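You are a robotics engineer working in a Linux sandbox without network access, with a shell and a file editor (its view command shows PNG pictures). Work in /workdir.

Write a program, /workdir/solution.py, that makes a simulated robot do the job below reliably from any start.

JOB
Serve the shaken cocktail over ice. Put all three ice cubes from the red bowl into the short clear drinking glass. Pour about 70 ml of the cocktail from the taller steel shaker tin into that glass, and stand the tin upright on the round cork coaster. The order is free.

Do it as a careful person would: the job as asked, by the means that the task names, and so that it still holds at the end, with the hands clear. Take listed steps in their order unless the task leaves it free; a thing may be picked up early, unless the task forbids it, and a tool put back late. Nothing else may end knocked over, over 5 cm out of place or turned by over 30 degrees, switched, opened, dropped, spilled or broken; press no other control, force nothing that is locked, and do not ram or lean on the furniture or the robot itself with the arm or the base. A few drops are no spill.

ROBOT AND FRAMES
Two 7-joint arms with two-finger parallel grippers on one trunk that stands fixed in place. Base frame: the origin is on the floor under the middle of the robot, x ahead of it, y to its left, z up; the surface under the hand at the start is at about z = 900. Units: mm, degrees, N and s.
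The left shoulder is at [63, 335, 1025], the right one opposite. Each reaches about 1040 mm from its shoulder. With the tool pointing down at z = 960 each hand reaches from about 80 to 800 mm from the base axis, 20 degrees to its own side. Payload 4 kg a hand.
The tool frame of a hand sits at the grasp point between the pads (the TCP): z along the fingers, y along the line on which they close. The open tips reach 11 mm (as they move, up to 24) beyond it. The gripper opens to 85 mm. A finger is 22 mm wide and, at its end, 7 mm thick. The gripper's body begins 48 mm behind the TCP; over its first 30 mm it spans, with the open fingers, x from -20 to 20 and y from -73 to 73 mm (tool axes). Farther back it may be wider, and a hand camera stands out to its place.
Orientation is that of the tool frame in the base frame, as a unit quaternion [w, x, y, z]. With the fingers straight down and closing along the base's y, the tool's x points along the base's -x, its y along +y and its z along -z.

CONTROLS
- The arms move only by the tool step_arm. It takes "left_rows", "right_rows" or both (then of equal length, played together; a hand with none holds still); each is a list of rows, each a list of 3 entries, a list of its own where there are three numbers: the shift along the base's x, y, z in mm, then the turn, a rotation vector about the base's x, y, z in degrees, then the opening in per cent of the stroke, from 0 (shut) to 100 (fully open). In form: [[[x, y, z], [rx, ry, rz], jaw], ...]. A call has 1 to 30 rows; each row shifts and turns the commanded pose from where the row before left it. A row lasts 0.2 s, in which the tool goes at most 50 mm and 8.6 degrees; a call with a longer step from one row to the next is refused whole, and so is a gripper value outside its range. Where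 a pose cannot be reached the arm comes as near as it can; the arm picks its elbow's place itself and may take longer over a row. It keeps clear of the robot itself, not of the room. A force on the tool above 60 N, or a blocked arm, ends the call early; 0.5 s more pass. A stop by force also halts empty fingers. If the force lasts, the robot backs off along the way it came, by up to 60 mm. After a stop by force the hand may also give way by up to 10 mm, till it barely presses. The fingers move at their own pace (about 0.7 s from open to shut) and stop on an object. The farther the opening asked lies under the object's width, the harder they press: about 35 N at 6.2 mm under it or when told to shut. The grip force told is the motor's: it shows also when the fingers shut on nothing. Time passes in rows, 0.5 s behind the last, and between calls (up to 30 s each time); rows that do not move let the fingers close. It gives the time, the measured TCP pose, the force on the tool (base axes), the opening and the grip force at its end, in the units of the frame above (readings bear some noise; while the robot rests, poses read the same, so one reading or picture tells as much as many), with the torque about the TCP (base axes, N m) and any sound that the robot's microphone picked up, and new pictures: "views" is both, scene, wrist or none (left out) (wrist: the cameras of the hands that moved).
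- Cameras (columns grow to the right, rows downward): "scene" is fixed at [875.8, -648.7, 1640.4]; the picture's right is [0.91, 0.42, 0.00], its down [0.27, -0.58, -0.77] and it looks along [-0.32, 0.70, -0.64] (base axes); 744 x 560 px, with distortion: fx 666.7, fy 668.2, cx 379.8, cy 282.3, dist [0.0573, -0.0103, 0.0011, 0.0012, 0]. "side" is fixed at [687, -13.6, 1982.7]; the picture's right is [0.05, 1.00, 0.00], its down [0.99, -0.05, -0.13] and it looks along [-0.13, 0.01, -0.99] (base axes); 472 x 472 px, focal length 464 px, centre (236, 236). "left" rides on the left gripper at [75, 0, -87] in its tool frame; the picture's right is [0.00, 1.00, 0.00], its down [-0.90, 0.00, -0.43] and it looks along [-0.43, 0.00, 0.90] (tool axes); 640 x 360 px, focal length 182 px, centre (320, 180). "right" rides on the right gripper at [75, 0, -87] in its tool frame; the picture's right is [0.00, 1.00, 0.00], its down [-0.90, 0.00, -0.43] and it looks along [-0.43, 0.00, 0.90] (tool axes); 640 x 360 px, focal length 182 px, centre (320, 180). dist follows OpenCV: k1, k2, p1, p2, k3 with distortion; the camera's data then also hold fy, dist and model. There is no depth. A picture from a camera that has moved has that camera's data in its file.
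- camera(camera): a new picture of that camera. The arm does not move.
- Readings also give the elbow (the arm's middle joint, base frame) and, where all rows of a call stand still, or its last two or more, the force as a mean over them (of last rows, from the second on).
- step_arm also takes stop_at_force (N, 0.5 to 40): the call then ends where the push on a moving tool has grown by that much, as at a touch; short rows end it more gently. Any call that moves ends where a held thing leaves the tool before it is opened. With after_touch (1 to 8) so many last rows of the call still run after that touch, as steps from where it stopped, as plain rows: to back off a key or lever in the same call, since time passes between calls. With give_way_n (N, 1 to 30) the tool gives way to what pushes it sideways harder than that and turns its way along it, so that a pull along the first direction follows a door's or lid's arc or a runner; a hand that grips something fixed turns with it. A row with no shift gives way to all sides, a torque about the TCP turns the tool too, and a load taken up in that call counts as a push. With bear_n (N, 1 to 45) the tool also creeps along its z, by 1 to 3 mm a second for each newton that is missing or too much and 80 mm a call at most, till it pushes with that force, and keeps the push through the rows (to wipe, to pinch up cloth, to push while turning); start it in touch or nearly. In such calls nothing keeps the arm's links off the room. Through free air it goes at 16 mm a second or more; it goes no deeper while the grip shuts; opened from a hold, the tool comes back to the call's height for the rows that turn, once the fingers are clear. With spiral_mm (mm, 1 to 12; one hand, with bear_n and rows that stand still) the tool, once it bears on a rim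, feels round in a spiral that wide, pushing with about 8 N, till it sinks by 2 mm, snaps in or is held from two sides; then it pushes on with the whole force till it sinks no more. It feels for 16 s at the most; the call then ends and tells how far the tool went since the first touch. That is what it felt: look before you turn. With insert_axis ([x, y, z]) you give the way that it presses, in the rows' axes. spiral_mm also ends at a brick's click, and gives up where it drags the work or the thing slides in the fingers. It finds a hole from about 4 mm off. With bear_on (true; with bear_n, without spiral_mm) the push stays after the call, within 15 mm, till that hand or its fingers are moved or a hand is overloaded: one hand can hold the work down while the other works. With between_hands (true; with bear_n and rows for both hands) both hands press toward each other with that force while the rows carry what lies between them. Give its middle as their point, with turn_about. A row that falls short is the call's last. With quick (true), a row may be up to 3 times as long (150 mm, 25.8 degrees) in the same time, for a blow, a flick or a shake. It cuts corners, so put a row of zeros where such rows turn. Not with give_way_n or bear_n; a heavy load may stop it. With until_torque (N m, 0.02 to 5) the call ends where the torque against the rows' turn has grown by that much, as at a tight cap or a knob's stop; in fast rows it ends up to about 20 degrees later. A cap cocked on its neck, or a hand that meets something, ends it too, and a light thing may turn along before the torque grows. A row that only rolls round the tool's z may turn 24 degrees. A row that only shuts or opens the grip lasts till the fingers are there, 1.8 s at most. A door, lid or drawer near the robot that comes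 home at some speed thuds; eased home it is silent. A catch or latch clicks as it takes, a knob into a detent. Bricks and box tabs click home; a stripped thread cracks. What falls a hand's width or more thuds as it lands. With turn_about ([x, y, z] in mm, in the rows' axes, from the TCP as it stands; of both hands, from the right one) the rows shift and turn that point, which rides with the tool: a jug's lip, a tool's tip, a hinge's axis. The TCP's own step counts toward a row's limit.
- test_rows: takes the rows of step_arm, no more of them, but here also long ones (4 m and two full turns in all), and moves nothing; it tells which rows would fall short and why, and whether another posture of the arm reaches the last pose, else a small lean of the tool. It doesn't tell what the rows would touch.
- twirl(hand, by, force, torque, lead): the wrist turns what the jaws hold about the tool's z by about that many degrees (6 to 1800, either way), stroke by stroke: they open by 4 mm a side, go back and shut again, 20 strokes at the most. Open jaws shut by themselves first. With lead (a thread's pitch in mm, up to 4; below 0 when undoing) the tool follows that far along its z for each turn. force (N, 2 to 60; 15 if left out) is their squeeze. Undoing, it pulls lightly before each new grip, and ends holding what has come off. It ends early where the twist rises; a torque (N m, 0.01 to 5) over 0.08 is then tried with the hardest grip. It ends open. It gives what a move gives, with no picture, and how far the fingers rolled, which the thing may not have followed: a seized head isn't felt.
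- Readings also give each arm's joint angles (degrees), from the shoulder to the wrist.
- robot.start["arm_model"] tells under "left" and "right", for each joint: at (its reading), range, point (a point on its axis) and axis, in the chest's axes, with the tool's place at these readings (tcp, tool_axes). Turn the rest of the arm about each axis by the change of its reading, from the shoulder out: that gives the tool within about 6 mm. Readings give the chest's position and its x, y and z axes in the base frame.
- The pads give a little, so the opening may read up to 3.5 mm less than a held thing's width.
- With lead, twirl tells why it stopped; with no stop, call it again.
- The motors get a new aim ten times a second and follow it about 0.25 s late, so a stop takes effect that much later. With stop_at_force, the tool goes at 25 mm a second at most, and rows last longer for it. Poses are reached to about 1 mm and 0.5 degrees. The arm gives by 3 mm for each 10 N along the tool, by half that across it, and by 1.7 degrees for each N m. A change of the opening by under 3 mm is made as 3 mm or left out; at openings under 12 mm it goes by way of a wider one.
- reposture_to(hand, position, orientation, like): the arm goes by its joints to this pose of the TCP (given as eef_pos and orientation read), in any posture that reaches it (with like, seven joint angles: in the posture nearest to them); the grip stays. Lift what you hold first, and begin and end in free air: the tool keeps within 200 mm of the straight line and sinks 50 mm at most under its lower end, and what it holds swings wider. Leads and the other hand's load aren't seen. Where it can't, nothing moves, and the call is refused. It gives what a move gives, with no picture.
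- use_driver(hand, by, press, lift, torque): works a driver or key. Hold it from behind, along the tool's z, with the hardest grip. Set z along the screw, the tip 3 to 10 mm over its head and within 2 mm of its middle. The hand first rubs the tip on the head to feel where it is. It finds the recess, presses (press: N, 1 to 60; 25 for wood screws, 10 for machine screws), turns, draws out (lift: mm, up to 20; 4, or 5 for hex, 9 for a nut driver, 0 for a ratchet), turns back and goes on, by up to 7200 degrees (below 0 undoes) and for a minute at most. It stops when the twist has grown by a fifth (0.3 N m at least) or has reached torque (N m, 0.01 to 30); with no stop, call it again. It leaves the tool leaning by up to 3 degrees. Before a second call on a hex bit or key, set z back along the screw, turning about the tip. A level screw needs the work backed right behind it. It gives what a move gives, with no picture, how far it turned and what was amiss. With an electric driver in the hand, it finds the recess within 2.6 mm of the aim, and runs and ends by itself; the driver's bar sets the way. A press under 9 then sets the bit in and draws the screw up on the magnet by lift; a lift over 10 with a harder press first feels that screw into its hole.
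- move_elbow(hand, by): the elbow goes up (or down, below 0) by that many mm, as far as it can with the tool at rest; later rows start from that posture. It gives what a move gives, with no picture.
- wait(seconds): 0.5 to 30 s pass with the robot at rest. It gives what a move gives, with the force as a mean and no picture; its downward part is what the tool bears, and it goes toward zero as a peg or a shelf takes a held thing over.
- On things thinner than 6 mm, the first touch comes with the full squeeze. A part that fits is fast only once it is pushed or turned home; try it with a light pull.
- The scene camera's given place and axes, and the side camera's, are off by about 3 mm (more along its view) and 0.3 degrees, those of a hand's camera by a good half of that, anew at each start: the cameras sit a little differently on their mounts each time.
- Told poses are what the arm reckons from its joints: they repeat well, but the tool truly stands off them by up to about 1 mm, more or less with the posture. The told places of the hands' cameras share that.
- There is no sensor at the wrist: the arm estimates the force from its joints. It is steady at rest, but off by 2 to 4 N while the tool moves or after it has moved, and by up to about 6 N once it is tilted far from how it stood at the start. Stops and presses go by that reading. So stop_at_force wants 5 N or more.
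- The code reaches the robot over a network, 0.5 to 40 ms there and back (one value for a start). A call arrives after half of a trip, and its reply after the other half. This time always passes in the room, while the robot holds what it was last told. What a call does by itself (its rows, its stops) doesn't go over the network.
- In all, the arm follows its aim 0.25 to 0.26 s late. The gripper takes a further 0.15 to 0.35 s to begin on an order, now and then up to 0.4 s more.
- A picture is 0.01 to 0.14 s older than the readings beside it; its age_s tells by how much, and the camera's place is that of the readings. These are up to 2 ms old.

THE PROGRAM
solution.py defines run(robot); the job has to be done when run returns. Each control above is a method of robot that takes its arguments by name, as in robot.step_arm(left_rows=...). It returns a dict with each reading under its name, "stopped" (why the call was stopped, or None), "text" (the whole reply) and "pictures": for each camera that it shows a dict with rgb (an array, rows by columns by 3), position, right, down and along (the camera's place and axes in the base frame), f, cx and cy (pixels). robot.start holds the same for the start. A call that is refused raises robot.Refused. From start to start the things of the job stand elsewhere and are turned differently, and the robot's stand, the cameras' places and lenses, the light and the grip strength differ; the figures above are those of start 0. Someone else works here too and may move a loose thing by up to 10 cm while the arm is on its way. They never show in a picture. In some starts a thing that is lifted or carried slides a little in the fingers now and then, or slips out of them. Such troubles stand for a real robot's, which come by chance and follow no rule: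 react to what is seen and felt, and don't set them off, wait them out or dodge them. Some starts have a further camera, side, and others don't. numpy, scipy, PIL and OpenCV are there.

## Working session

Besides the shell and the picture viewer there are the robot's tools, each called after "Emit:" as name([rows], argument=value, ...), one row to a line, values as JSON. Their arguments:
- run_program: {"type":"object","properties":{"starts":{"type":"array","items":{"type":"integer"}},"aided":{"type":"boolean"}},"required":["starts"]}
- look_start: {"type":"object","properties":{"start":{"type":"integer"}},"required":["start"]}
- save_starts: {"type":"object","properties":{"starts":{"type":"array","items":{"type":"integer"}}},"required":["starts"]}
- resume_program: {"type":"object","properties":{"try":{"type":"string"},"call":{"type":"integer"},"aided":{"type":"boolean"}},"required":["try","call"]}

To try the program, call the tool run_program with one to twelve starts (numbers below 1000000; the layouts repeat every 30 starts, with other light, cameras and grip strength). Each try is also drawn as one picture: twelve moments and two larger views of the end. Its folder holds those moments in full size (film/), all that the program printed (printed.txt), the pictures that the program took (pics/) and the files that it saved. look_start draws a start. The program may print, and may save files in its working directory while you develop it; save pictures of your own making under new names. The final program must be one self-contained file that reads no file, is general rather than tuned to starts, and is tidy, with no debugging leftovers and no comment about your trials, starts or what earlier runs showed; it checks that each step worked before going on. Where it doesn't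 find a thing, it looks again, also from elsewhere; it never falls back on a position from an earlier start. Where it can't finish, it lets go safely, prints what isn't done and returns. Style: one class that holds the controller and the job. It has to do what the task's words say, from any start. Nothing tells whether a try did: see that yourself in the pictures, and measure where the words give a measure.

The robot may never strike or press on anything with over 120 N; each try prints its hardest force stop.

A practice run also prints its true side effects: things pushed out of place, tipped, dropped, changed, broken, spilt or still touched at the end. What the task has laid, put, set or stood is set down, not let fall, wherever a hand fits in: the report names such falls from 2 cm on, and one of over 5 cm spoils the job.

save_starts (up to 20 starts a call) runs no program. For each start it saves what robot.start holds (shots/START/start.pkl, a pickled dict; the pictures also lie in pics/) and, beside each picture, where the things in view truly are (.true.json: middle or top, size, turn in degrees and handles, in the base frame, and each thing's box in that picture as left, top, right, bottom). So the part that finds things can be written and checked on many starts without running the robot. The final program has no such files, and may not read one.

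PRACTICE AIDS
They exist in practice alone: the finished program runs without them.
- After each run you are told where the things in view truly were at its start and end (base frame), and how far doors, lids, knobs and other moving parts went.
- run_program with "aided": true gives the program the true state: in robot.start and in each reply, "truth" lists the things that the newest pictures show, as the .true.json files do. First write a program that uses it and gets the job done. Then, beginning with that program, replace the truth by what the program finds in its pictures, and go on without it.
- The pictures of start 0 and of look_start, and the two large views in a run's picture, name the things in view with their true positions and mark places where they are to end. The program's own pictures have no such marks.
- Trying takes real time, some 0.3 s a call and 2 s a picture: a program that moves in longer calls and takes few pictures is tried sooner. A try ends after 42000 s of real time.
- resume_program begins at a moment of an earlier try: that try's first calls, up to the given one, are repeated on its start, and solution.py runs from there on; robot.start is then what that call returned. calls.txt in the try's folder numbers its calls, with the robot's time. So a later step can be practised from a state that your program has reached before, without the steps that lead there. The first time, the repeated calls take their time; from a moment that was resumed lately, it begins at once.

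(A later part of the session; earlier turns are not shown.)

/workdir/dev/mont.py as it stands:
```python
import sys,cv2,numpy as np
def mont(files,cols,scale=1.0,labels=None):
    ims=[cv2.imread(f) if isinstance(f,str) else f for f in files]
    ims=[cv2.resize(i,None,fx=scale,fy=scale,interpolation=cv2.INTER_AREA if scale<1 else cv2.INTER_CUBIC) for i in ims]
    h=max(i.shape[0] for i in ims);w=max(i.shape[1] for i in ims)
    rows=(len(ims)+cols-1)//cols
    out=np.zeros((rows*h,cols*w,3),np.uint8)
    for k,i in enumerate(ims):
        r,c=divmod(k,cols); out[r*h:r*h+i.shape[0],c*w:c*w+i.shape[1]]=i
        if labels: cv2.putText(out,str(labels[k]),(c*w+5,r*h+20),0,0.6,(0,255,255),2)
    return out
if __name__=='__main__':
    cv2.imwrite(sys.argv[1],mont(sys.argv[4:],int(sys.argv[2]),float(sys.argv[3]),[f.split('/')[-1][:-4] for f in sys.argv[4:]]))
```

View /workdir/view/a.png

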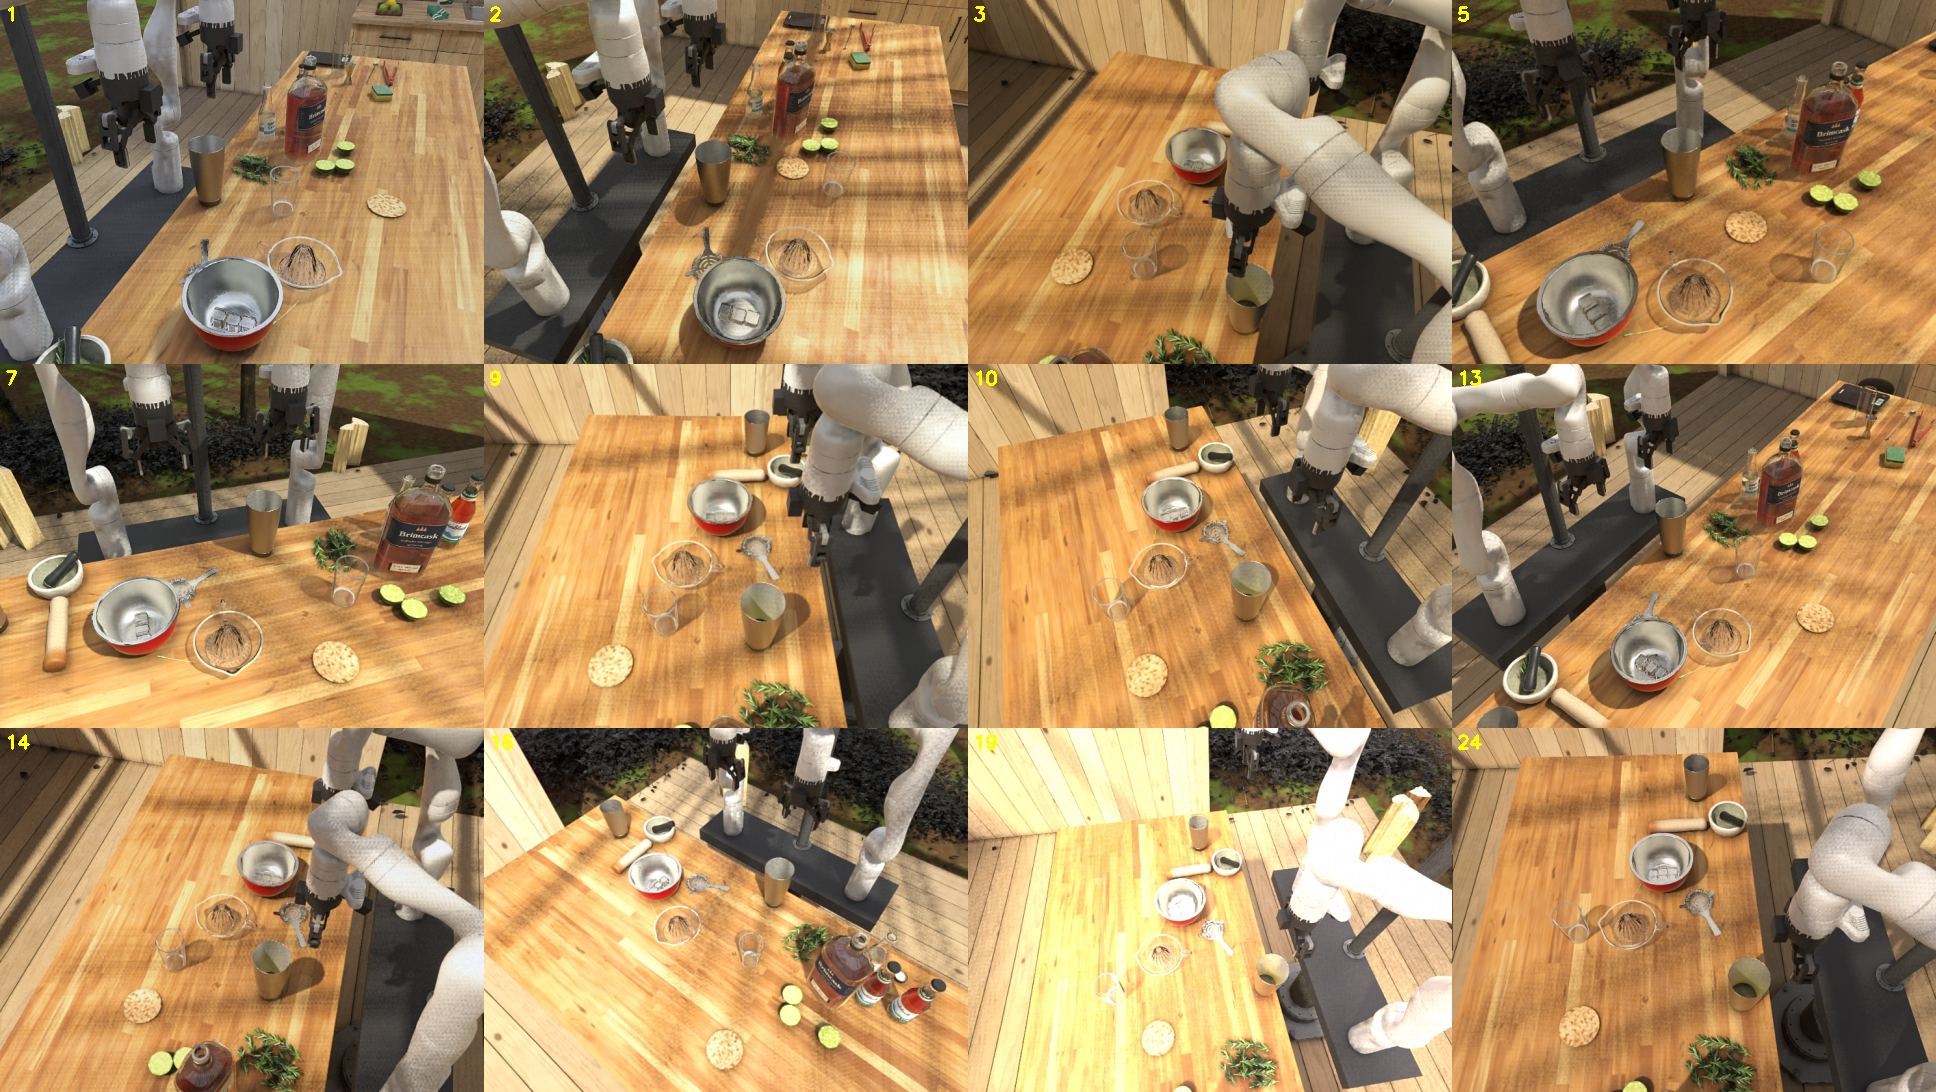

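View /workdir/view/b.png

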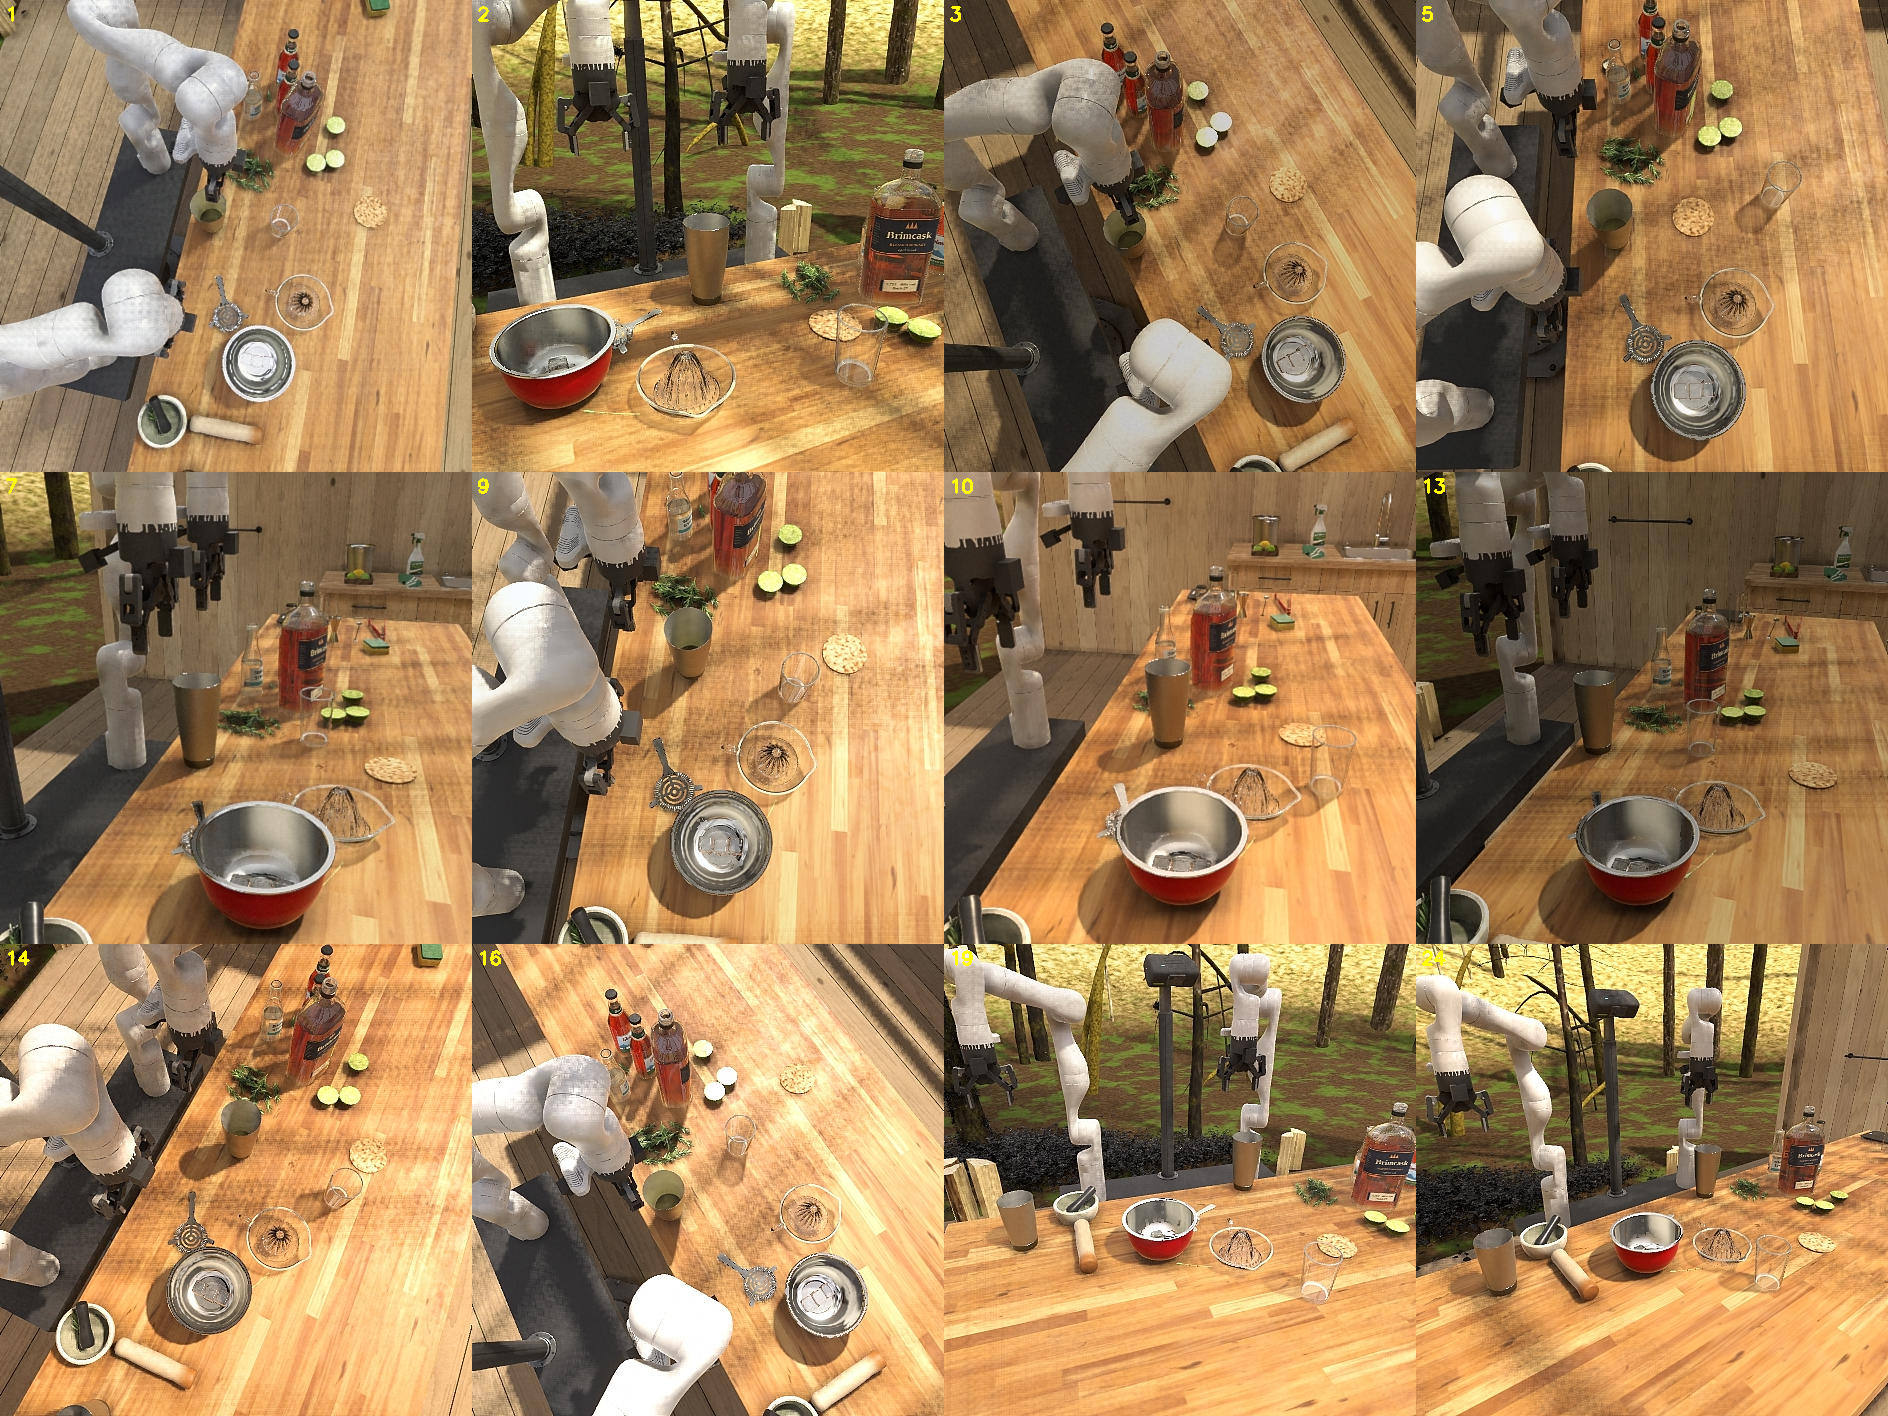

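```bash
cd /workdir; python3 - <<'E'
import sys; sys.path.insert(0,'dev')
from mont import *
import json
ims=[];L=[]
for name in ['large shaker tin','cocktail glass','ice cube']:
  for s,c in [(0,'scene'),(0,'side'),(7,'scene'),(10,'scene'),(2,'side'),(15,'scene')]:
    im=cv2.imread(f'shots/{s}/pics/000_{c}.png')
    th=[t for t in json.load(open(f'shots/{s}/pics/000_{c}.true.json'))['things'] if t['name']==name]
    if not th: ims.append(np.zeros((320,320,3),np.uint8));L.append('');continue
    b=th[0]['box'];cx,cy=(b[0]+b[2])/2,(b[1]+b[3])/2
    r=70 if name!='cocktail glass' else 55
    p=cv2.getRectSubPix(im,(2*r,2*r),(cx,cy));ims.append(cv2.resize(p,(320,320),interpolation=cv2.INTER_CUBIC));L.append(f'{s}{c}')
cv2.imwrite('view/a.png',mont(ims,6,1,L))
S=[0,1,3,13,19,15]
cv2.imwrite('view/b.png',mont([f'shots/{s}/pics/000_{c}.png' for s in S[:3] for c in ('right','left')]+[f'shots/{s}/pics/000_{c}.png' for s in S[3:] for c in ('right','left')],3,1))
E
```

```text
(no output)
```

View /workdir/view/a.png

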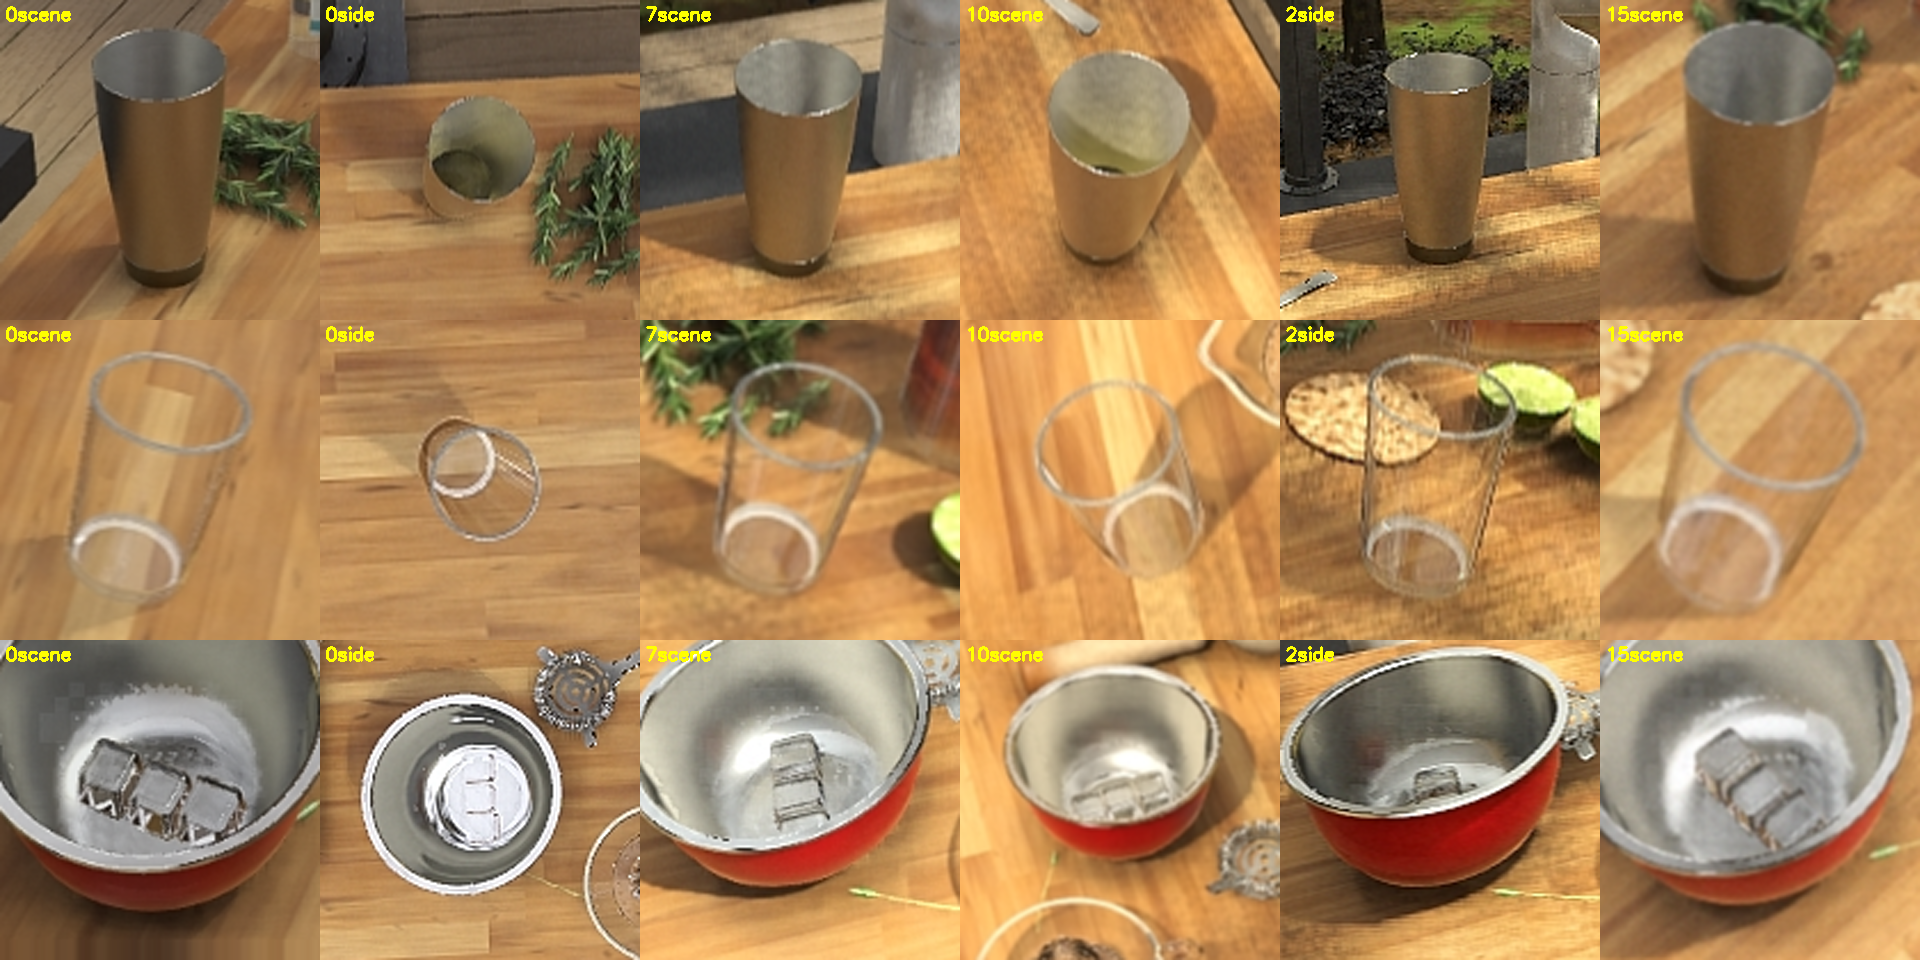

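View /workdir/view/b.png

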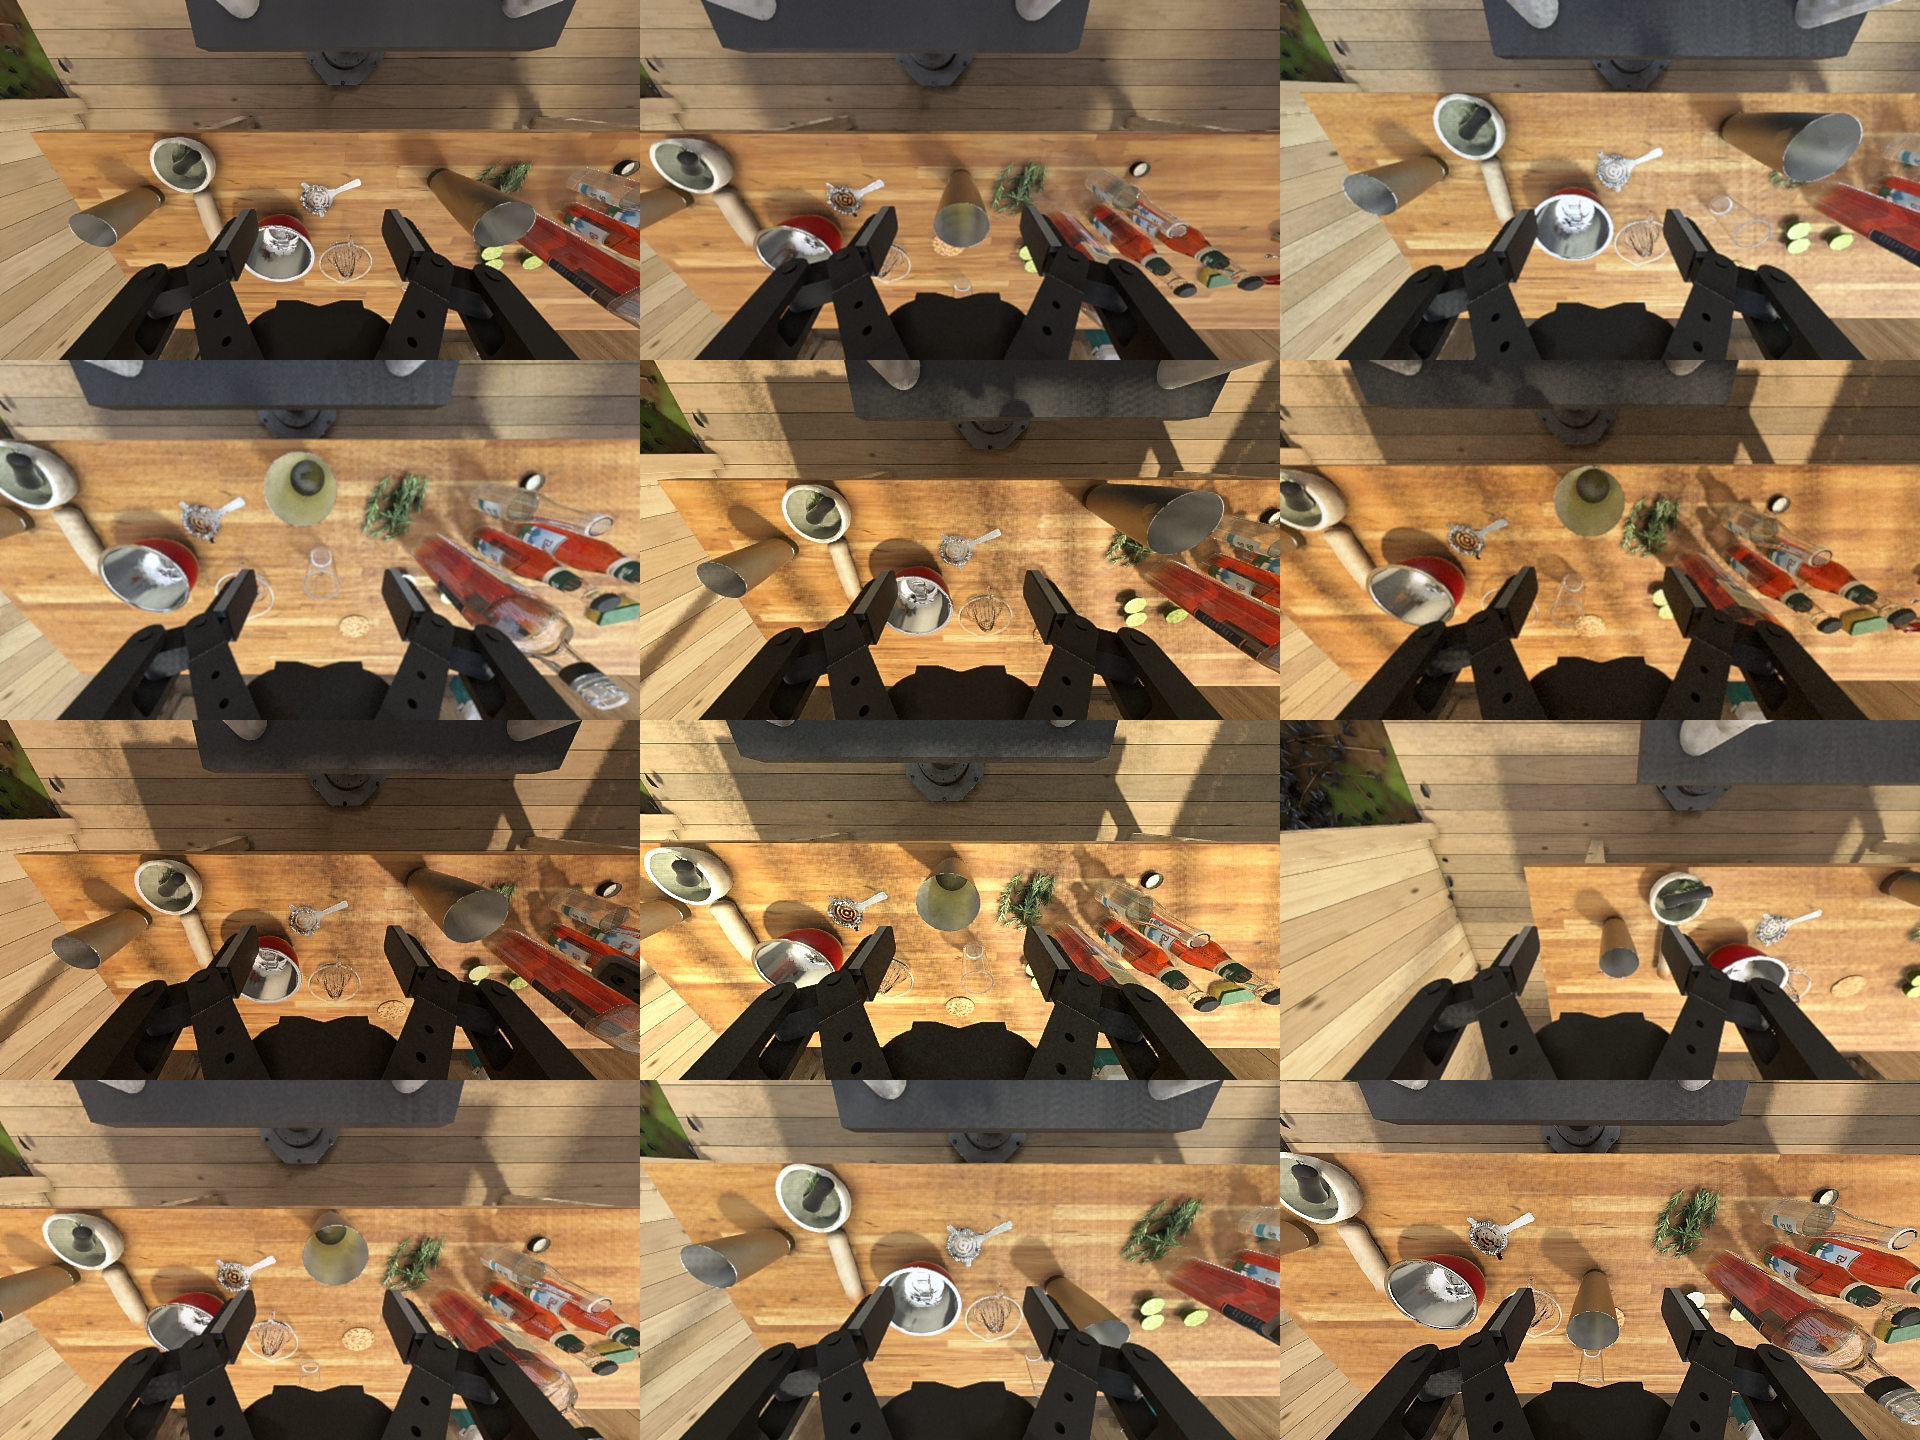

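```bash
cd /workdir; cat > dev/base.py <<'E'
import numpy as np, pickle
from scipy.spatial.transform import Rotation as Rot
def unit(v): v=np.asarray(v,float); return v/np.linalg.norm(v)
def frame(z,x):
    z=unit(z); x=np.asarray(x,float); x=unit(x-z*(x@z)); return np.column_stack([x,np.cross(z,x),z])
def rot(axis,deg): return Rot.from_rotvec(unit(axis)*np.radians(deg)).as_matrix()
DOWN=frame([0,0,-1],[-1,0,0])
class Ctl:
    def __init__(s,robot):
        s.r=robot; s.last=robot.start; s.jaw={h:min(100,robot.start[h+'_grip_width']/0.85) for h in ('left','right')}
        s.truth={}; s.n=0; s.note(robot.start)
    def note(s,rep):
        if 'left_eef_pos' in rep or 'right_eef_pos' in rep: s.last={**s.last,**rep}
        return rep
    def pose(s,h):
        q=s.last[h+'_orientation']; return np.array(s.last[h+'_eef_pos'],float),Rot.from_quat([q[1],q[2],q[3],q[0]]).as_matrix()
    def rows(s,h,p,R,jaw,v=40,w=8):
        p0,R0=s.pose(h); p=p0 if p is None else np.asarray(p,float); R=R0 if R is None else R
        d=p-p0; rv=np.degrees(Rot.from_matrix(R@R0.T).as_rotvec())
        n=int(max(1,np.ceil(np.linalg.norm(d)/v),np.ceil(np.linalg.norm(rv)/w)))
        return [[(d/n).tolist(),(rv/n).tolist(),float(jaw)]]*n
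    def go(s,h,p=None,R=None,mm=None,v=40,w=8,say=True,**kw):
        if mm is not None: s.jaw[h]=min(100,mm/0.85)
        rows=s.rows(h,p,R,s.jaw[h],v,w)
        for i in range(0,len(rows),30):
            rep=s.note(s.r.step_arm(**{h+'_rows':rows[i:i+30]},**kw))
            if rep['stopped']: break
        if say: s.say(h,rep)
        return rep
    def grip(s,h,mm):
        s.jaw[h]=min(100,mm/0.85); rep=s.note(s.r.step_arm(**{h+'_rows':[[[0,0,0],[0,0,0],s.jaw[h]]]*3})); s.say(h,rep); return rep
    def say(s,h,rep):
        print(f"t={rep['time']} {h} p={rep[h+'_eef_pos']} F={rep[h+'_ft_force']} T={rep[h+'_ft_torque']} w={rep[h+'_grip_width']} gf={rep[h+'_finger_force']} J={np.round(rep[h+'_joint angles']).astype(int).tolist()} stop={rep['stopped']}", {k:v for k,v in rep.items() if 'sound' in k})
    def cam(s,c,name=None):
        rep=s.r.camera(camera=c)
        if name: pickle.dump(rep,open(name+'.pkl','wb'))
        return rep
def things(rep,name):
    T=rep['truth']
    if isinstance(T,dict): T=T.get('things',T)
    return [t for t in T if t['name']==name]
E
cat > solution.py <<'E'
import sys,os; sys.path.insert(0,'/workdir/dev')
from base import *
def run(robot):
    print(os.getcwd(),[a for a in dir(robot) if not a.startswith('_')])
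    print(type(robot.start['truth']), str(robot.start['truth'])[:1500])
    c=Ctl(robot)
    cubes=sorted([np.array(t['centre']) for t in things(robot.start,'ice cube')],key=lambda p:p[0])
    g=np.array(things(robot.start,'cocktail glass')[0]['centre'])
    print(cubes,g)
    c.go('left',[250,300,1300],DOWN)
    for k,cu in enumerate(cubes):
        R=DOWN if k>0 else DOWN
        c.go('right',[cubes[1][0]+20,cu[1],1060],R,mm=85)
        rep=c.cam('right'); 
        if k==0: print(rep.keys(),rep['text'])
        c.go('right',[cu[0],cu[1],1010],R,mm=48)
        c.cam('right')
        rep=c.go('right',[cu[0],cu[1],cu[2]+12],R,v=10,stop_at_force=8)
        c.cam('side');c.cam('right')
        rep=c.grip('right',0)
        if k==0: print(rep['text'])
        c.go('right',[cu[0],cu[1],1080],R,v=20)
        c.cam('right')
        c.go('right',[g[0],g[1],1080],R)
        c.cam('right')
        if k==0:
            c.go('right',[g[0],g[1],1020],R)
        else:
            c.go('right',[g[0],g[1],940],R,v=10,stop_at_force=6)
        c.cam('scene');c.cam('right')
        rep=c.grip('right',40); print(rep['text'][-300:])
        c.go('right',[g[0],g[1],1080],R,v=20)
        rep=c.cam('right'); print([(t['centre'],t['tilt']) for t in things(rep,'ice cube')])
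    c.cam('scene')
E
```

```text
(no output)
```

Emit:
run_program(starts=[3], aided=true)

```text
start 3: the program ran to its end; ended at 74 s after 56 calls; force stops 0; side effects: ice bowl was pushed out of place; strainer was pushed out of place; glass was pushed out of place; juicer was pushed out of place; picture: runs/003_start3/film.png
truly, at the start (base frame, mm): ice cube middle [579.0, -300.0, 916.0], turned 90.0 degrees; cocktail glass middle [606.0, 58.0, 958.0], turned 175.0 degrees; ice cube middle [608.0, -297.0, 916.0], turned 90.0 degrees; ice cube middle [548.0, -300.0, 917.0], turned 90.0 degrees; large shaker tin middle [338.0, 118.0, 989.0], turned 93.0 degrees; coaster middle [781.0, 100.0, 903.0], turned 25.0 degrees; rosemary sprig middle [414.0, 258.0, 922.0], turned 166.0 degrees; rosemary sprig middle [403.0, 214.0, 904.0], turned -30.0 degrees; rosemary sprig middle [458.0, 199.0, 909.0], turned -11.0 degrees; rosemary sprig middle [458.0, 257.0, 922.0], turned -100.0 degrees; rosemary sprig middle [437.0, 257.0, 913.0], turned 175.0 degrees; rosemary sprig middle [398.0, 264.0, 904.0], turned -53.0 degrees; cocktail strainer middle [457.0, -166.0, 908.0], turned 116.0 degrees; rosemary sprig middle [440.0, 253.0, 904.0], turned -54.0 degrees; rosemary sprig middle [432.0, 282.0, 911.0], turned 174.0 degrees; rosemary sprig middle [484.0, 247.0, 904.0], turned -55.0 degrees
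truly, at the end (base frame, mm): ice cube middle [463.0, -232.0, 916.0], turned -55.0 degrees; cocktail glass middle [603.0, -295.0, 958.0], turned 174.0 degrees; ice cube middle [477.0, -286.0, 916.0], turned -51.0 degrees; ice cube middle [497.0, -258.0, 917.0], turned -69.0 degrees; large shaker tin middle [338.0, 118.0, 989.0], turned 93.0 degrees; coaster middle [781.0, 100.0, 903.0], turned 25.0 degrees; glass citrus juicer middle [634.0, -147.0, 941.0], turned -104.0 degrees; rosemary sprig middle [458.0, 199.0, 909.0], turned -11.0 degrees; rosemary sprig middle [484.0, 247.0, 904.0], turned -55.0 degrees; rosemary sprig middle [504.0, 271.0, 904.0], turned -62.0 degrees; rosemary sprig middle [458.0, 257.0, 922.0], turned -100.0 degrees; lime half middle [640.0, 308.0, 913.0], turned 90.0 degrees; rosemary sprig middle [403.0, 214.0, 904.0], turned -30.0 degrees; rosemary sprig middle [440.0, 253.0, 904.0], turned -54.0 degrees; rosemary sprig middle [437.0, 257.0, 913.0], turned 175.0 degrees; rosemary sprig middle [414.0, 258.0, 922.0], turned 166.0 degrees
 the row's line, as far along as the tool got {}
t=47.2 right p=[603.9, 42.7, 1000.3] F=[-2.1, 0.1, 10.0] T=[-0.1, -0.29, -0.04] w=35.3 gf=0.0 J=[36, 55, 8, 26, -6, 98, 148] stop=None {}
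 35.3
right_finger_force: 0.0
right_joint angles: [36.0, 55.3, 7.8, 26.4, -6.4, 98.1, 147.5]
right_elbow: [343.1, -131.1, 1264.0]
right joints allow a turn about the tool's z of: [330.0, -30.0]
chest position: [-0.3, 0.0, 1024.7]
chest axes: [[1.0, 0.0, 0.0002], [0.0, 1.0, 0.0], [-0.0002, 0.0, 1.0]]
t=48.4 right p=[605.4, 49.8, 1029.8] F=[-0.9, -0.7, -2.3] T=[0.04, -0.08, 0.03] w=35.3 gf=0.1 J=[35, 64, 8, 2, -8, 114, 145] stop=None {}
[([504.0, -121.0, 916.0], 0), ([545.0, -135.0, 916.0], 0), ([532.0, -93.0, 917.0], 0)]
t=52.8 right p=[598.4, -296.4, 1060.7] F=[0.7, -1.0, -1.8] T=[0.14, -0.08, 0.03] w=38.1 gf=0.0 J=[2, 32, -3, 60, 2, 88, 175] stop=None {}
t=54.3 right p=[607.9, -297.3, 1009.7] F=[-0.4, -1.5, -2.6] T=[0.19, -0.31, 0.08] w=38.1 gf=0.1 J=[-1, 35, -8, 64, 5, 81, 174] stop=None {}
t=55.7 right p=[607.6, -297.2, 1001.0] F=[0.8, 0.4, 0.4] T=[-0.03, 0.14, 0.12] w=38.1 gf=0.1 J=[-1, 35, -8, 66, 5, 80, 173] stop=stopped in row 3 (right hand): the force on the tool changed by as much as was asked; the commanded pose now lies on the row's line, as far along as the tool got {}
t=58.4 right p=[607.9, -297.9, 1001.2] F=[1.1, 0.4, 1.0] T=[0.0, 0.24, 0.1] w=0.0 gf=32.1 J=[-1, 35, -8, 66, 5, 80, 173] stop=None {}
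t=59.8 right p=[607.2, -297.6, 1080.5] F=[0.3, 0.8, -0.6] T=[-0.11, -0.03, 0.02] w=0.0 gf=31.9 J=[-1, 34, -9, 53, 5, 93, 174] stop=None {}
t=63.9 right p=[605.0, 7.7, 1077.8] F=[0.2, -0.5, 0.3] T=[0.18, -0.01, 0.09] w=0.0 gf=32.6 J=[31, 60, -11, 2, 10, 118, 148] stop=None {}
t=70.2 right p=[606.2, 59.3, 939.3] F=[-2.5, 0.0, 0.4] T=[-0.04, -0.45, 0.06] w=0.0 gf=31.4 J=[32, 58, -12, 33, 10, 90, 141] stop=None {}
t=72.0 right p=[606.4, 59.3, 939.6] F=[-1.4, -0.5, 0.6] T=[0.07, -0.22, 0.12] w=40.0 gf=0.1 J=[33, 58, -12, 32, 10, 90, 141] stop=None {}
idth: 40.0
right_finger_force: 0.1
right_joint angles: [32.7, 58.3, -11.6, 32.1, 10.3, 90.0, 141.2]
right_elbow: [364.1, -142.1, 1247.0]
right joints allow a turn about the tool's z of: [330.0, -40.0]
chest position: [-0.1, 0.0, 1024.7]
chest axes: [[1.0, 0.0, 0.0], [0.0, 1.0, 0.0], [0.0, 0.0, 1.0]]
t=73.6 right p=[606.6, 57.8, 1018.2] F=[-0.5, 0.6, 1.0] T=[-0.03, -0.19, -0.04] w=40.0 gf=0.1 J=[35, 65, -11, 2, 10, 113, 144] stop=None {}
[([463.0, -232.0, 916.0], 0), ([477.0, -286.0, 916.0], 0), ([497.0, -258.0, 917.0], 0)]
```

```bash
cd /workdir; ls runs/003_start3 runs/003_start3/pics | head -40; head -c 7000 runs/003_start3/printed.txt | cut -c1-400
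```

```text
runs/003_start3:
calls.txt
film
film.png
pics
printed.txt
solution.py

runs/003_start3/pics:
000_left.json
000_left.png
000_right.json
000_right.png
000_scene.json
000_scene.png
000_side.json
000_side.png
003_right.json
003_right.png
006_right.json
006_right.png
008_side.json
008_side.png
009_right.json
009_right.png
013_right.json
013_right.png
015_right.json
015_right.png
018_scene.json
018_scene.png
019_right.json
019_right.png
022_right.json
022_right.png
025_right.json
025_right.png
027_right.json
027_right.png
030_side.json
/workdir/runs/003_start3 ['Refused', 'start']
<class 'list'> [{'name': 'ice cube', 'centre': [579.0, -300.0, 916.0], 'size': [32.0, 28.0, 24.0], 'yaw': 90.0, 'tilt': 0, 'foot_top_z': [904.0, 928.0]}, {'name': 'cocktail glass', 'centre': [606.0, 58.0, 958.0], 'size': [76.0, 74.0, 115.0], 'yaw': 175.0, 'tilt': 0, 'foot_top_z': [900.0, 1015.0]}, {'name': 'ice cube', 'centre': [608.0, -297.0, 916.0], 'size': [32.0, 29.0, 24.0], 'yaw': 90.0, 'tilt
[array([ 548., -300.,  917.]), array([ 579., -300.,  916.]), array([ 608., -297.,  916.])] [606.  58. 958.]
t=1.7 left p=[276.6, 255.4, 1279.3] F=[1.1, 0.5, -1.4] T=[-0.14, 0.15, 0.17] w=85.1 gf=0.0 J=[21, -7, 2, 69, 0, 118, 161] stop=None {}
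t=4.8 right p=[598.4, -298.9, 1061.1] F=[1.0, -0.4, 1.2] T=[0.14, -0.02, 0.06] w=85.1 gf=0.0 J=[1, 32, -4, 60, 2, 88, 175] stop=None {}
dict_keys(['stopped', 'text', 'taken', 'truth', 'pictures']) taken
t=7.0 right p=[548.8, -300.8, 1008.4] F=[-1.6, -0.4, 0.6] T=[0.05, -0.15, 0.05] w=48.4 gf=0.2 J=[0, 27, -5, 79, 2, 75, 175] stop=None {}
t=10.7 right p=[548.9, -299.8, 929.7] F=[0.6, 0.2, 1.2] T=[0.01, 0.0, 0.04] w=47.9 gf=0.1 J=[-7, 32, -16, 87, 9, 62, 169] stop=None {}
t=12.5 right p=[549.0, -300.0, 930.0] F=[0.3, -1.0, 1.3] T=[0.16, -0.08, 0.07] w=31.6 gf=39.8 J=[-7, 32, -16, 87, 9, 62, 169] stop=None {}
time: 12.5
left_eef_pos: [276.9, 255.1, 1279.2]
left_orientation: [0.0, 0.0, 1.0, 0.0]
left_ft_force: [2.1, -0.1, -2.0]
left_mean force: [2.03, -0.17, -2.05]
left_ft_torque: [-0.06, 0.27, 0.06]
left_grip_width: 85.1
left_finger_force: 0.1
left_joint angles: [21.3, -6.7, 1.9, 69.1, 0.3, 117.6, 160.8]
left_elbow: [16.0, 352.9, 1443.1]
right_eef_pos: [549.0, -300.0, 930.0]
right_orientation: [-0.001, 0.0, 1.0, -0.001]
right_ft_force: [0.3, -1.0, 1.3]
right_mean force: [0.4, -0.74, 1.2]
right_ft_torque: [0.16, -0.08, 0.07]
right_grip_width: 31.6
right_finger_force: 39.8
right_joint angles: [-6.7, 31.6, -15.9, 87.3, 9.4, 62.5, 168.7]
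right_elbow: [276.9, -361.0, 1384.0]
right joints allow a turn about the tool's z of: [360.0, -50.0]
chest position: [-0.1, 0.0, 1024.7]
chest axes: [[1.0, 0.0, 0.0], [0.0, 1.0, 0.0], [0.0, 0.0, 1.0]]
t=13.4 right p=[547.8, -300.3, 982.6] F=[0.6, -0.8, 1.1] T=[0.28, 0.01, -0.14] w=0.0 gf=31.1 J=[-7, 29, -17, 82, 8, 71, 169] stop=stopped in row 3 (right hand): the held thing left the tool; the commanded pose is now the measured one {}
t=17.4 right p=[599.9, 23.7, 1069.3] F=[-1.9, 0.3, -0.5] T=[0.0, -0.34, 0.15] w=0.0 gf=31.3 J=[33, 60, -5, 3, 5, 116, 147] stop=None {}
t=18.4 right p=[605.2, 57.7, 1020.3] F=[0.4, -0.2, 1.9] T=[0.13, -0.11, 0.03] w=0.0 gf=31.3 J=[35, 65, -4, 1, 4, 114, 145] stop=None {}
t=20.2 right p=[605.3, 57.5, 1020.2] F=[0.0, 0.4, 1.1] T=[0.05, -0.06, 0.04] w=39.5 gf=0.2 J=[35, 65, -4, 1, 4, 114, 145] stop=None {}
p_width: 39.5
right_finger_force: 0.2
right_joint angles: [35.2, 65.1, -4.1, 1.1, 4.0, 113.8, 144.9]
right_elbow: [375.0, -115.0, 1201.8]
right joints allow a turn about the tool's z of: [10.0, -10.0]
chest position: [-0.1, 0.0, 1024.7]
chest axes: [[1.0, 0.0, 0.0], [0.0, 1.0, 0.0], [0.0, 0.0, 1.0]]
t=20.9 right p=[605.3, 57.5, 1020.2] F=[0.0, 0.5, 1.1] T=[0.04, -0.06, 0.05] w=39.5 gf=0.0 J=[35, 65, -4, 1, 4, 114, 145] stop=None {}
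[([562.0, -251.0, 916.0], 0), ([593.0, -228.0, 916.0], 0), ([540.0, -227.0, 917.0], 0)]
t=24.5 right p=[599.2, -299.7, 1059.7] F=[-0.1, -0.8, 1.6] T=[0.19, -0.08, -0.01] w=85.1 gf=0.0 J=[2, 33, -2, 59, 1, 88, 176] stop=None {}
t=26.0 right p=[578.8, -301.0, 1011.7] F=[-0.3, -2.8, 5.0] T=[0.14, -0.08, 0.03] w=48.7 gf=1.9 J=[0, 30, -6, 72, 4, 78, 174] stop=None {}
t=30.1 right p=[578.3, -298.5, 932.3] F=[-0.6, -1.5, 4.6] T=[0.2, 0.05, 0.11] w=48.4 gf=0.6 J=[-6, 35, -15, 81, 9, 66, 170] stop=stopped in row 9 (right hand): the force on the tool changed by as much as was asked; the commanded pose now lies on the row's line, as far along as the tool got {}
t=32.1 right p=[579.4, -299.2, 933.9] F=[0.2, -1.7, 5.5] T=[0.07, -0.02, 0.0] w=0.0 gf=30.0 J=[-6, 35, -15, 80, 9, 66, 170] stop=None {}
t=32.9 right p=[579.3, -298.8, 974.6] F=[1.2, -1.5, 0.6] T=[0.13, 0.05, -0.05] w=0.0 gf=21.0 J=[-6, 33, -16, 76, 8, 72, 170] stop=stopped in row 3 (right hand): the held thing left the tool; the commanded pose is now the measured one {}
t=37.1 right p=[602.7, 21.8, 1067.9] F=[0.4, 0.0, 0.3] T=[-0.07, 0.07, 0.05] w=0.0 gf=20.9 J=[33, 60, 8, 2, -8, 117, 147] stop=None {}
t=41.3 right p=[604.7, 43.6, 994.3] F=[-1.1, 1.1, 1.5] T=[-0.12, -0.18, -0.05] w=0.0 gf=21.2 J=[36, 55, 8, 28, -6, 97, 148] stop=stopped in row 10 (right hand): the force on the tool changed by as much as was asked; the commanded pose now lies on the row's line, as far along as the tool got {}
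t=47.2 right p=[603.9, 42.7, 1000.3] F=[-2.1, 0.1, 10.0] T=[-0.1, -0.29, -0.04] w=35.3 gf=0.0 J=[36, 55, 8, 26, -6, 98, 148] stop=None {}
 35.3
right_finger_force: 0.0
right_joint angles: [36.0, 55.3, 7.8, 26.4, -6.4, 98.1, 147.5]
right_elbow: [343.1, -131.1, 1264.0]
right joints allow a turn about the tool's z of: [330.0, -30.0]
chest position: [-0.3, 0.0, 1024.7]
chest axes: [[1.0, 0.0, 0.0002], [0.0, 1.0, 0.0], [-0.0002, 0.0, 1.0]]
t=48.4 right p=[605.4, 49.8, 1029.8] F=[-0.9, -0.7, -2.3] T=[0.04, -0.08, 0.03] w=35.3 gf=0.1 J=[35, 64, 8, 2, -8, 114, 145] stop=None {}
[([504.0, -121.0, 916.0], 0), ([545.0, -135.0, 916.0], 0), ([532.0, -93.0, 917.0], 0)]
t=52.8 right p=[598.4, -296.4, 1060.7] F=[0.7, -1.0, -1.8] T=[0.14, -0.08, 0.03] w=38.1 gf=0.0 J=[2, 32, -3, 60, 2, 88, 175] stop=None {}
t=54.3 right p=[607.9, -297.3, 1009.7] F=[-0.4, -1.5, -2.6] T=[0.19, -0.31, 0.08] w=38.1 gf=0.1 J=[-1, 35, -8, 64, 5, 81, 174] stop=None {}
t=55.7 right p=[607.6, -297.2, 1001.0] F=[0.8, 0.4, 0.4] T=[-0.03, 0.14, 0.12] w=38.1 gf=0.1 J=[-1, 35, -8, 66, 5, 80, 173] stop=stopped in row 3 (right hand): the force on the tool changed by as much as was asked; the commanded pose now lies on the row's li
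```

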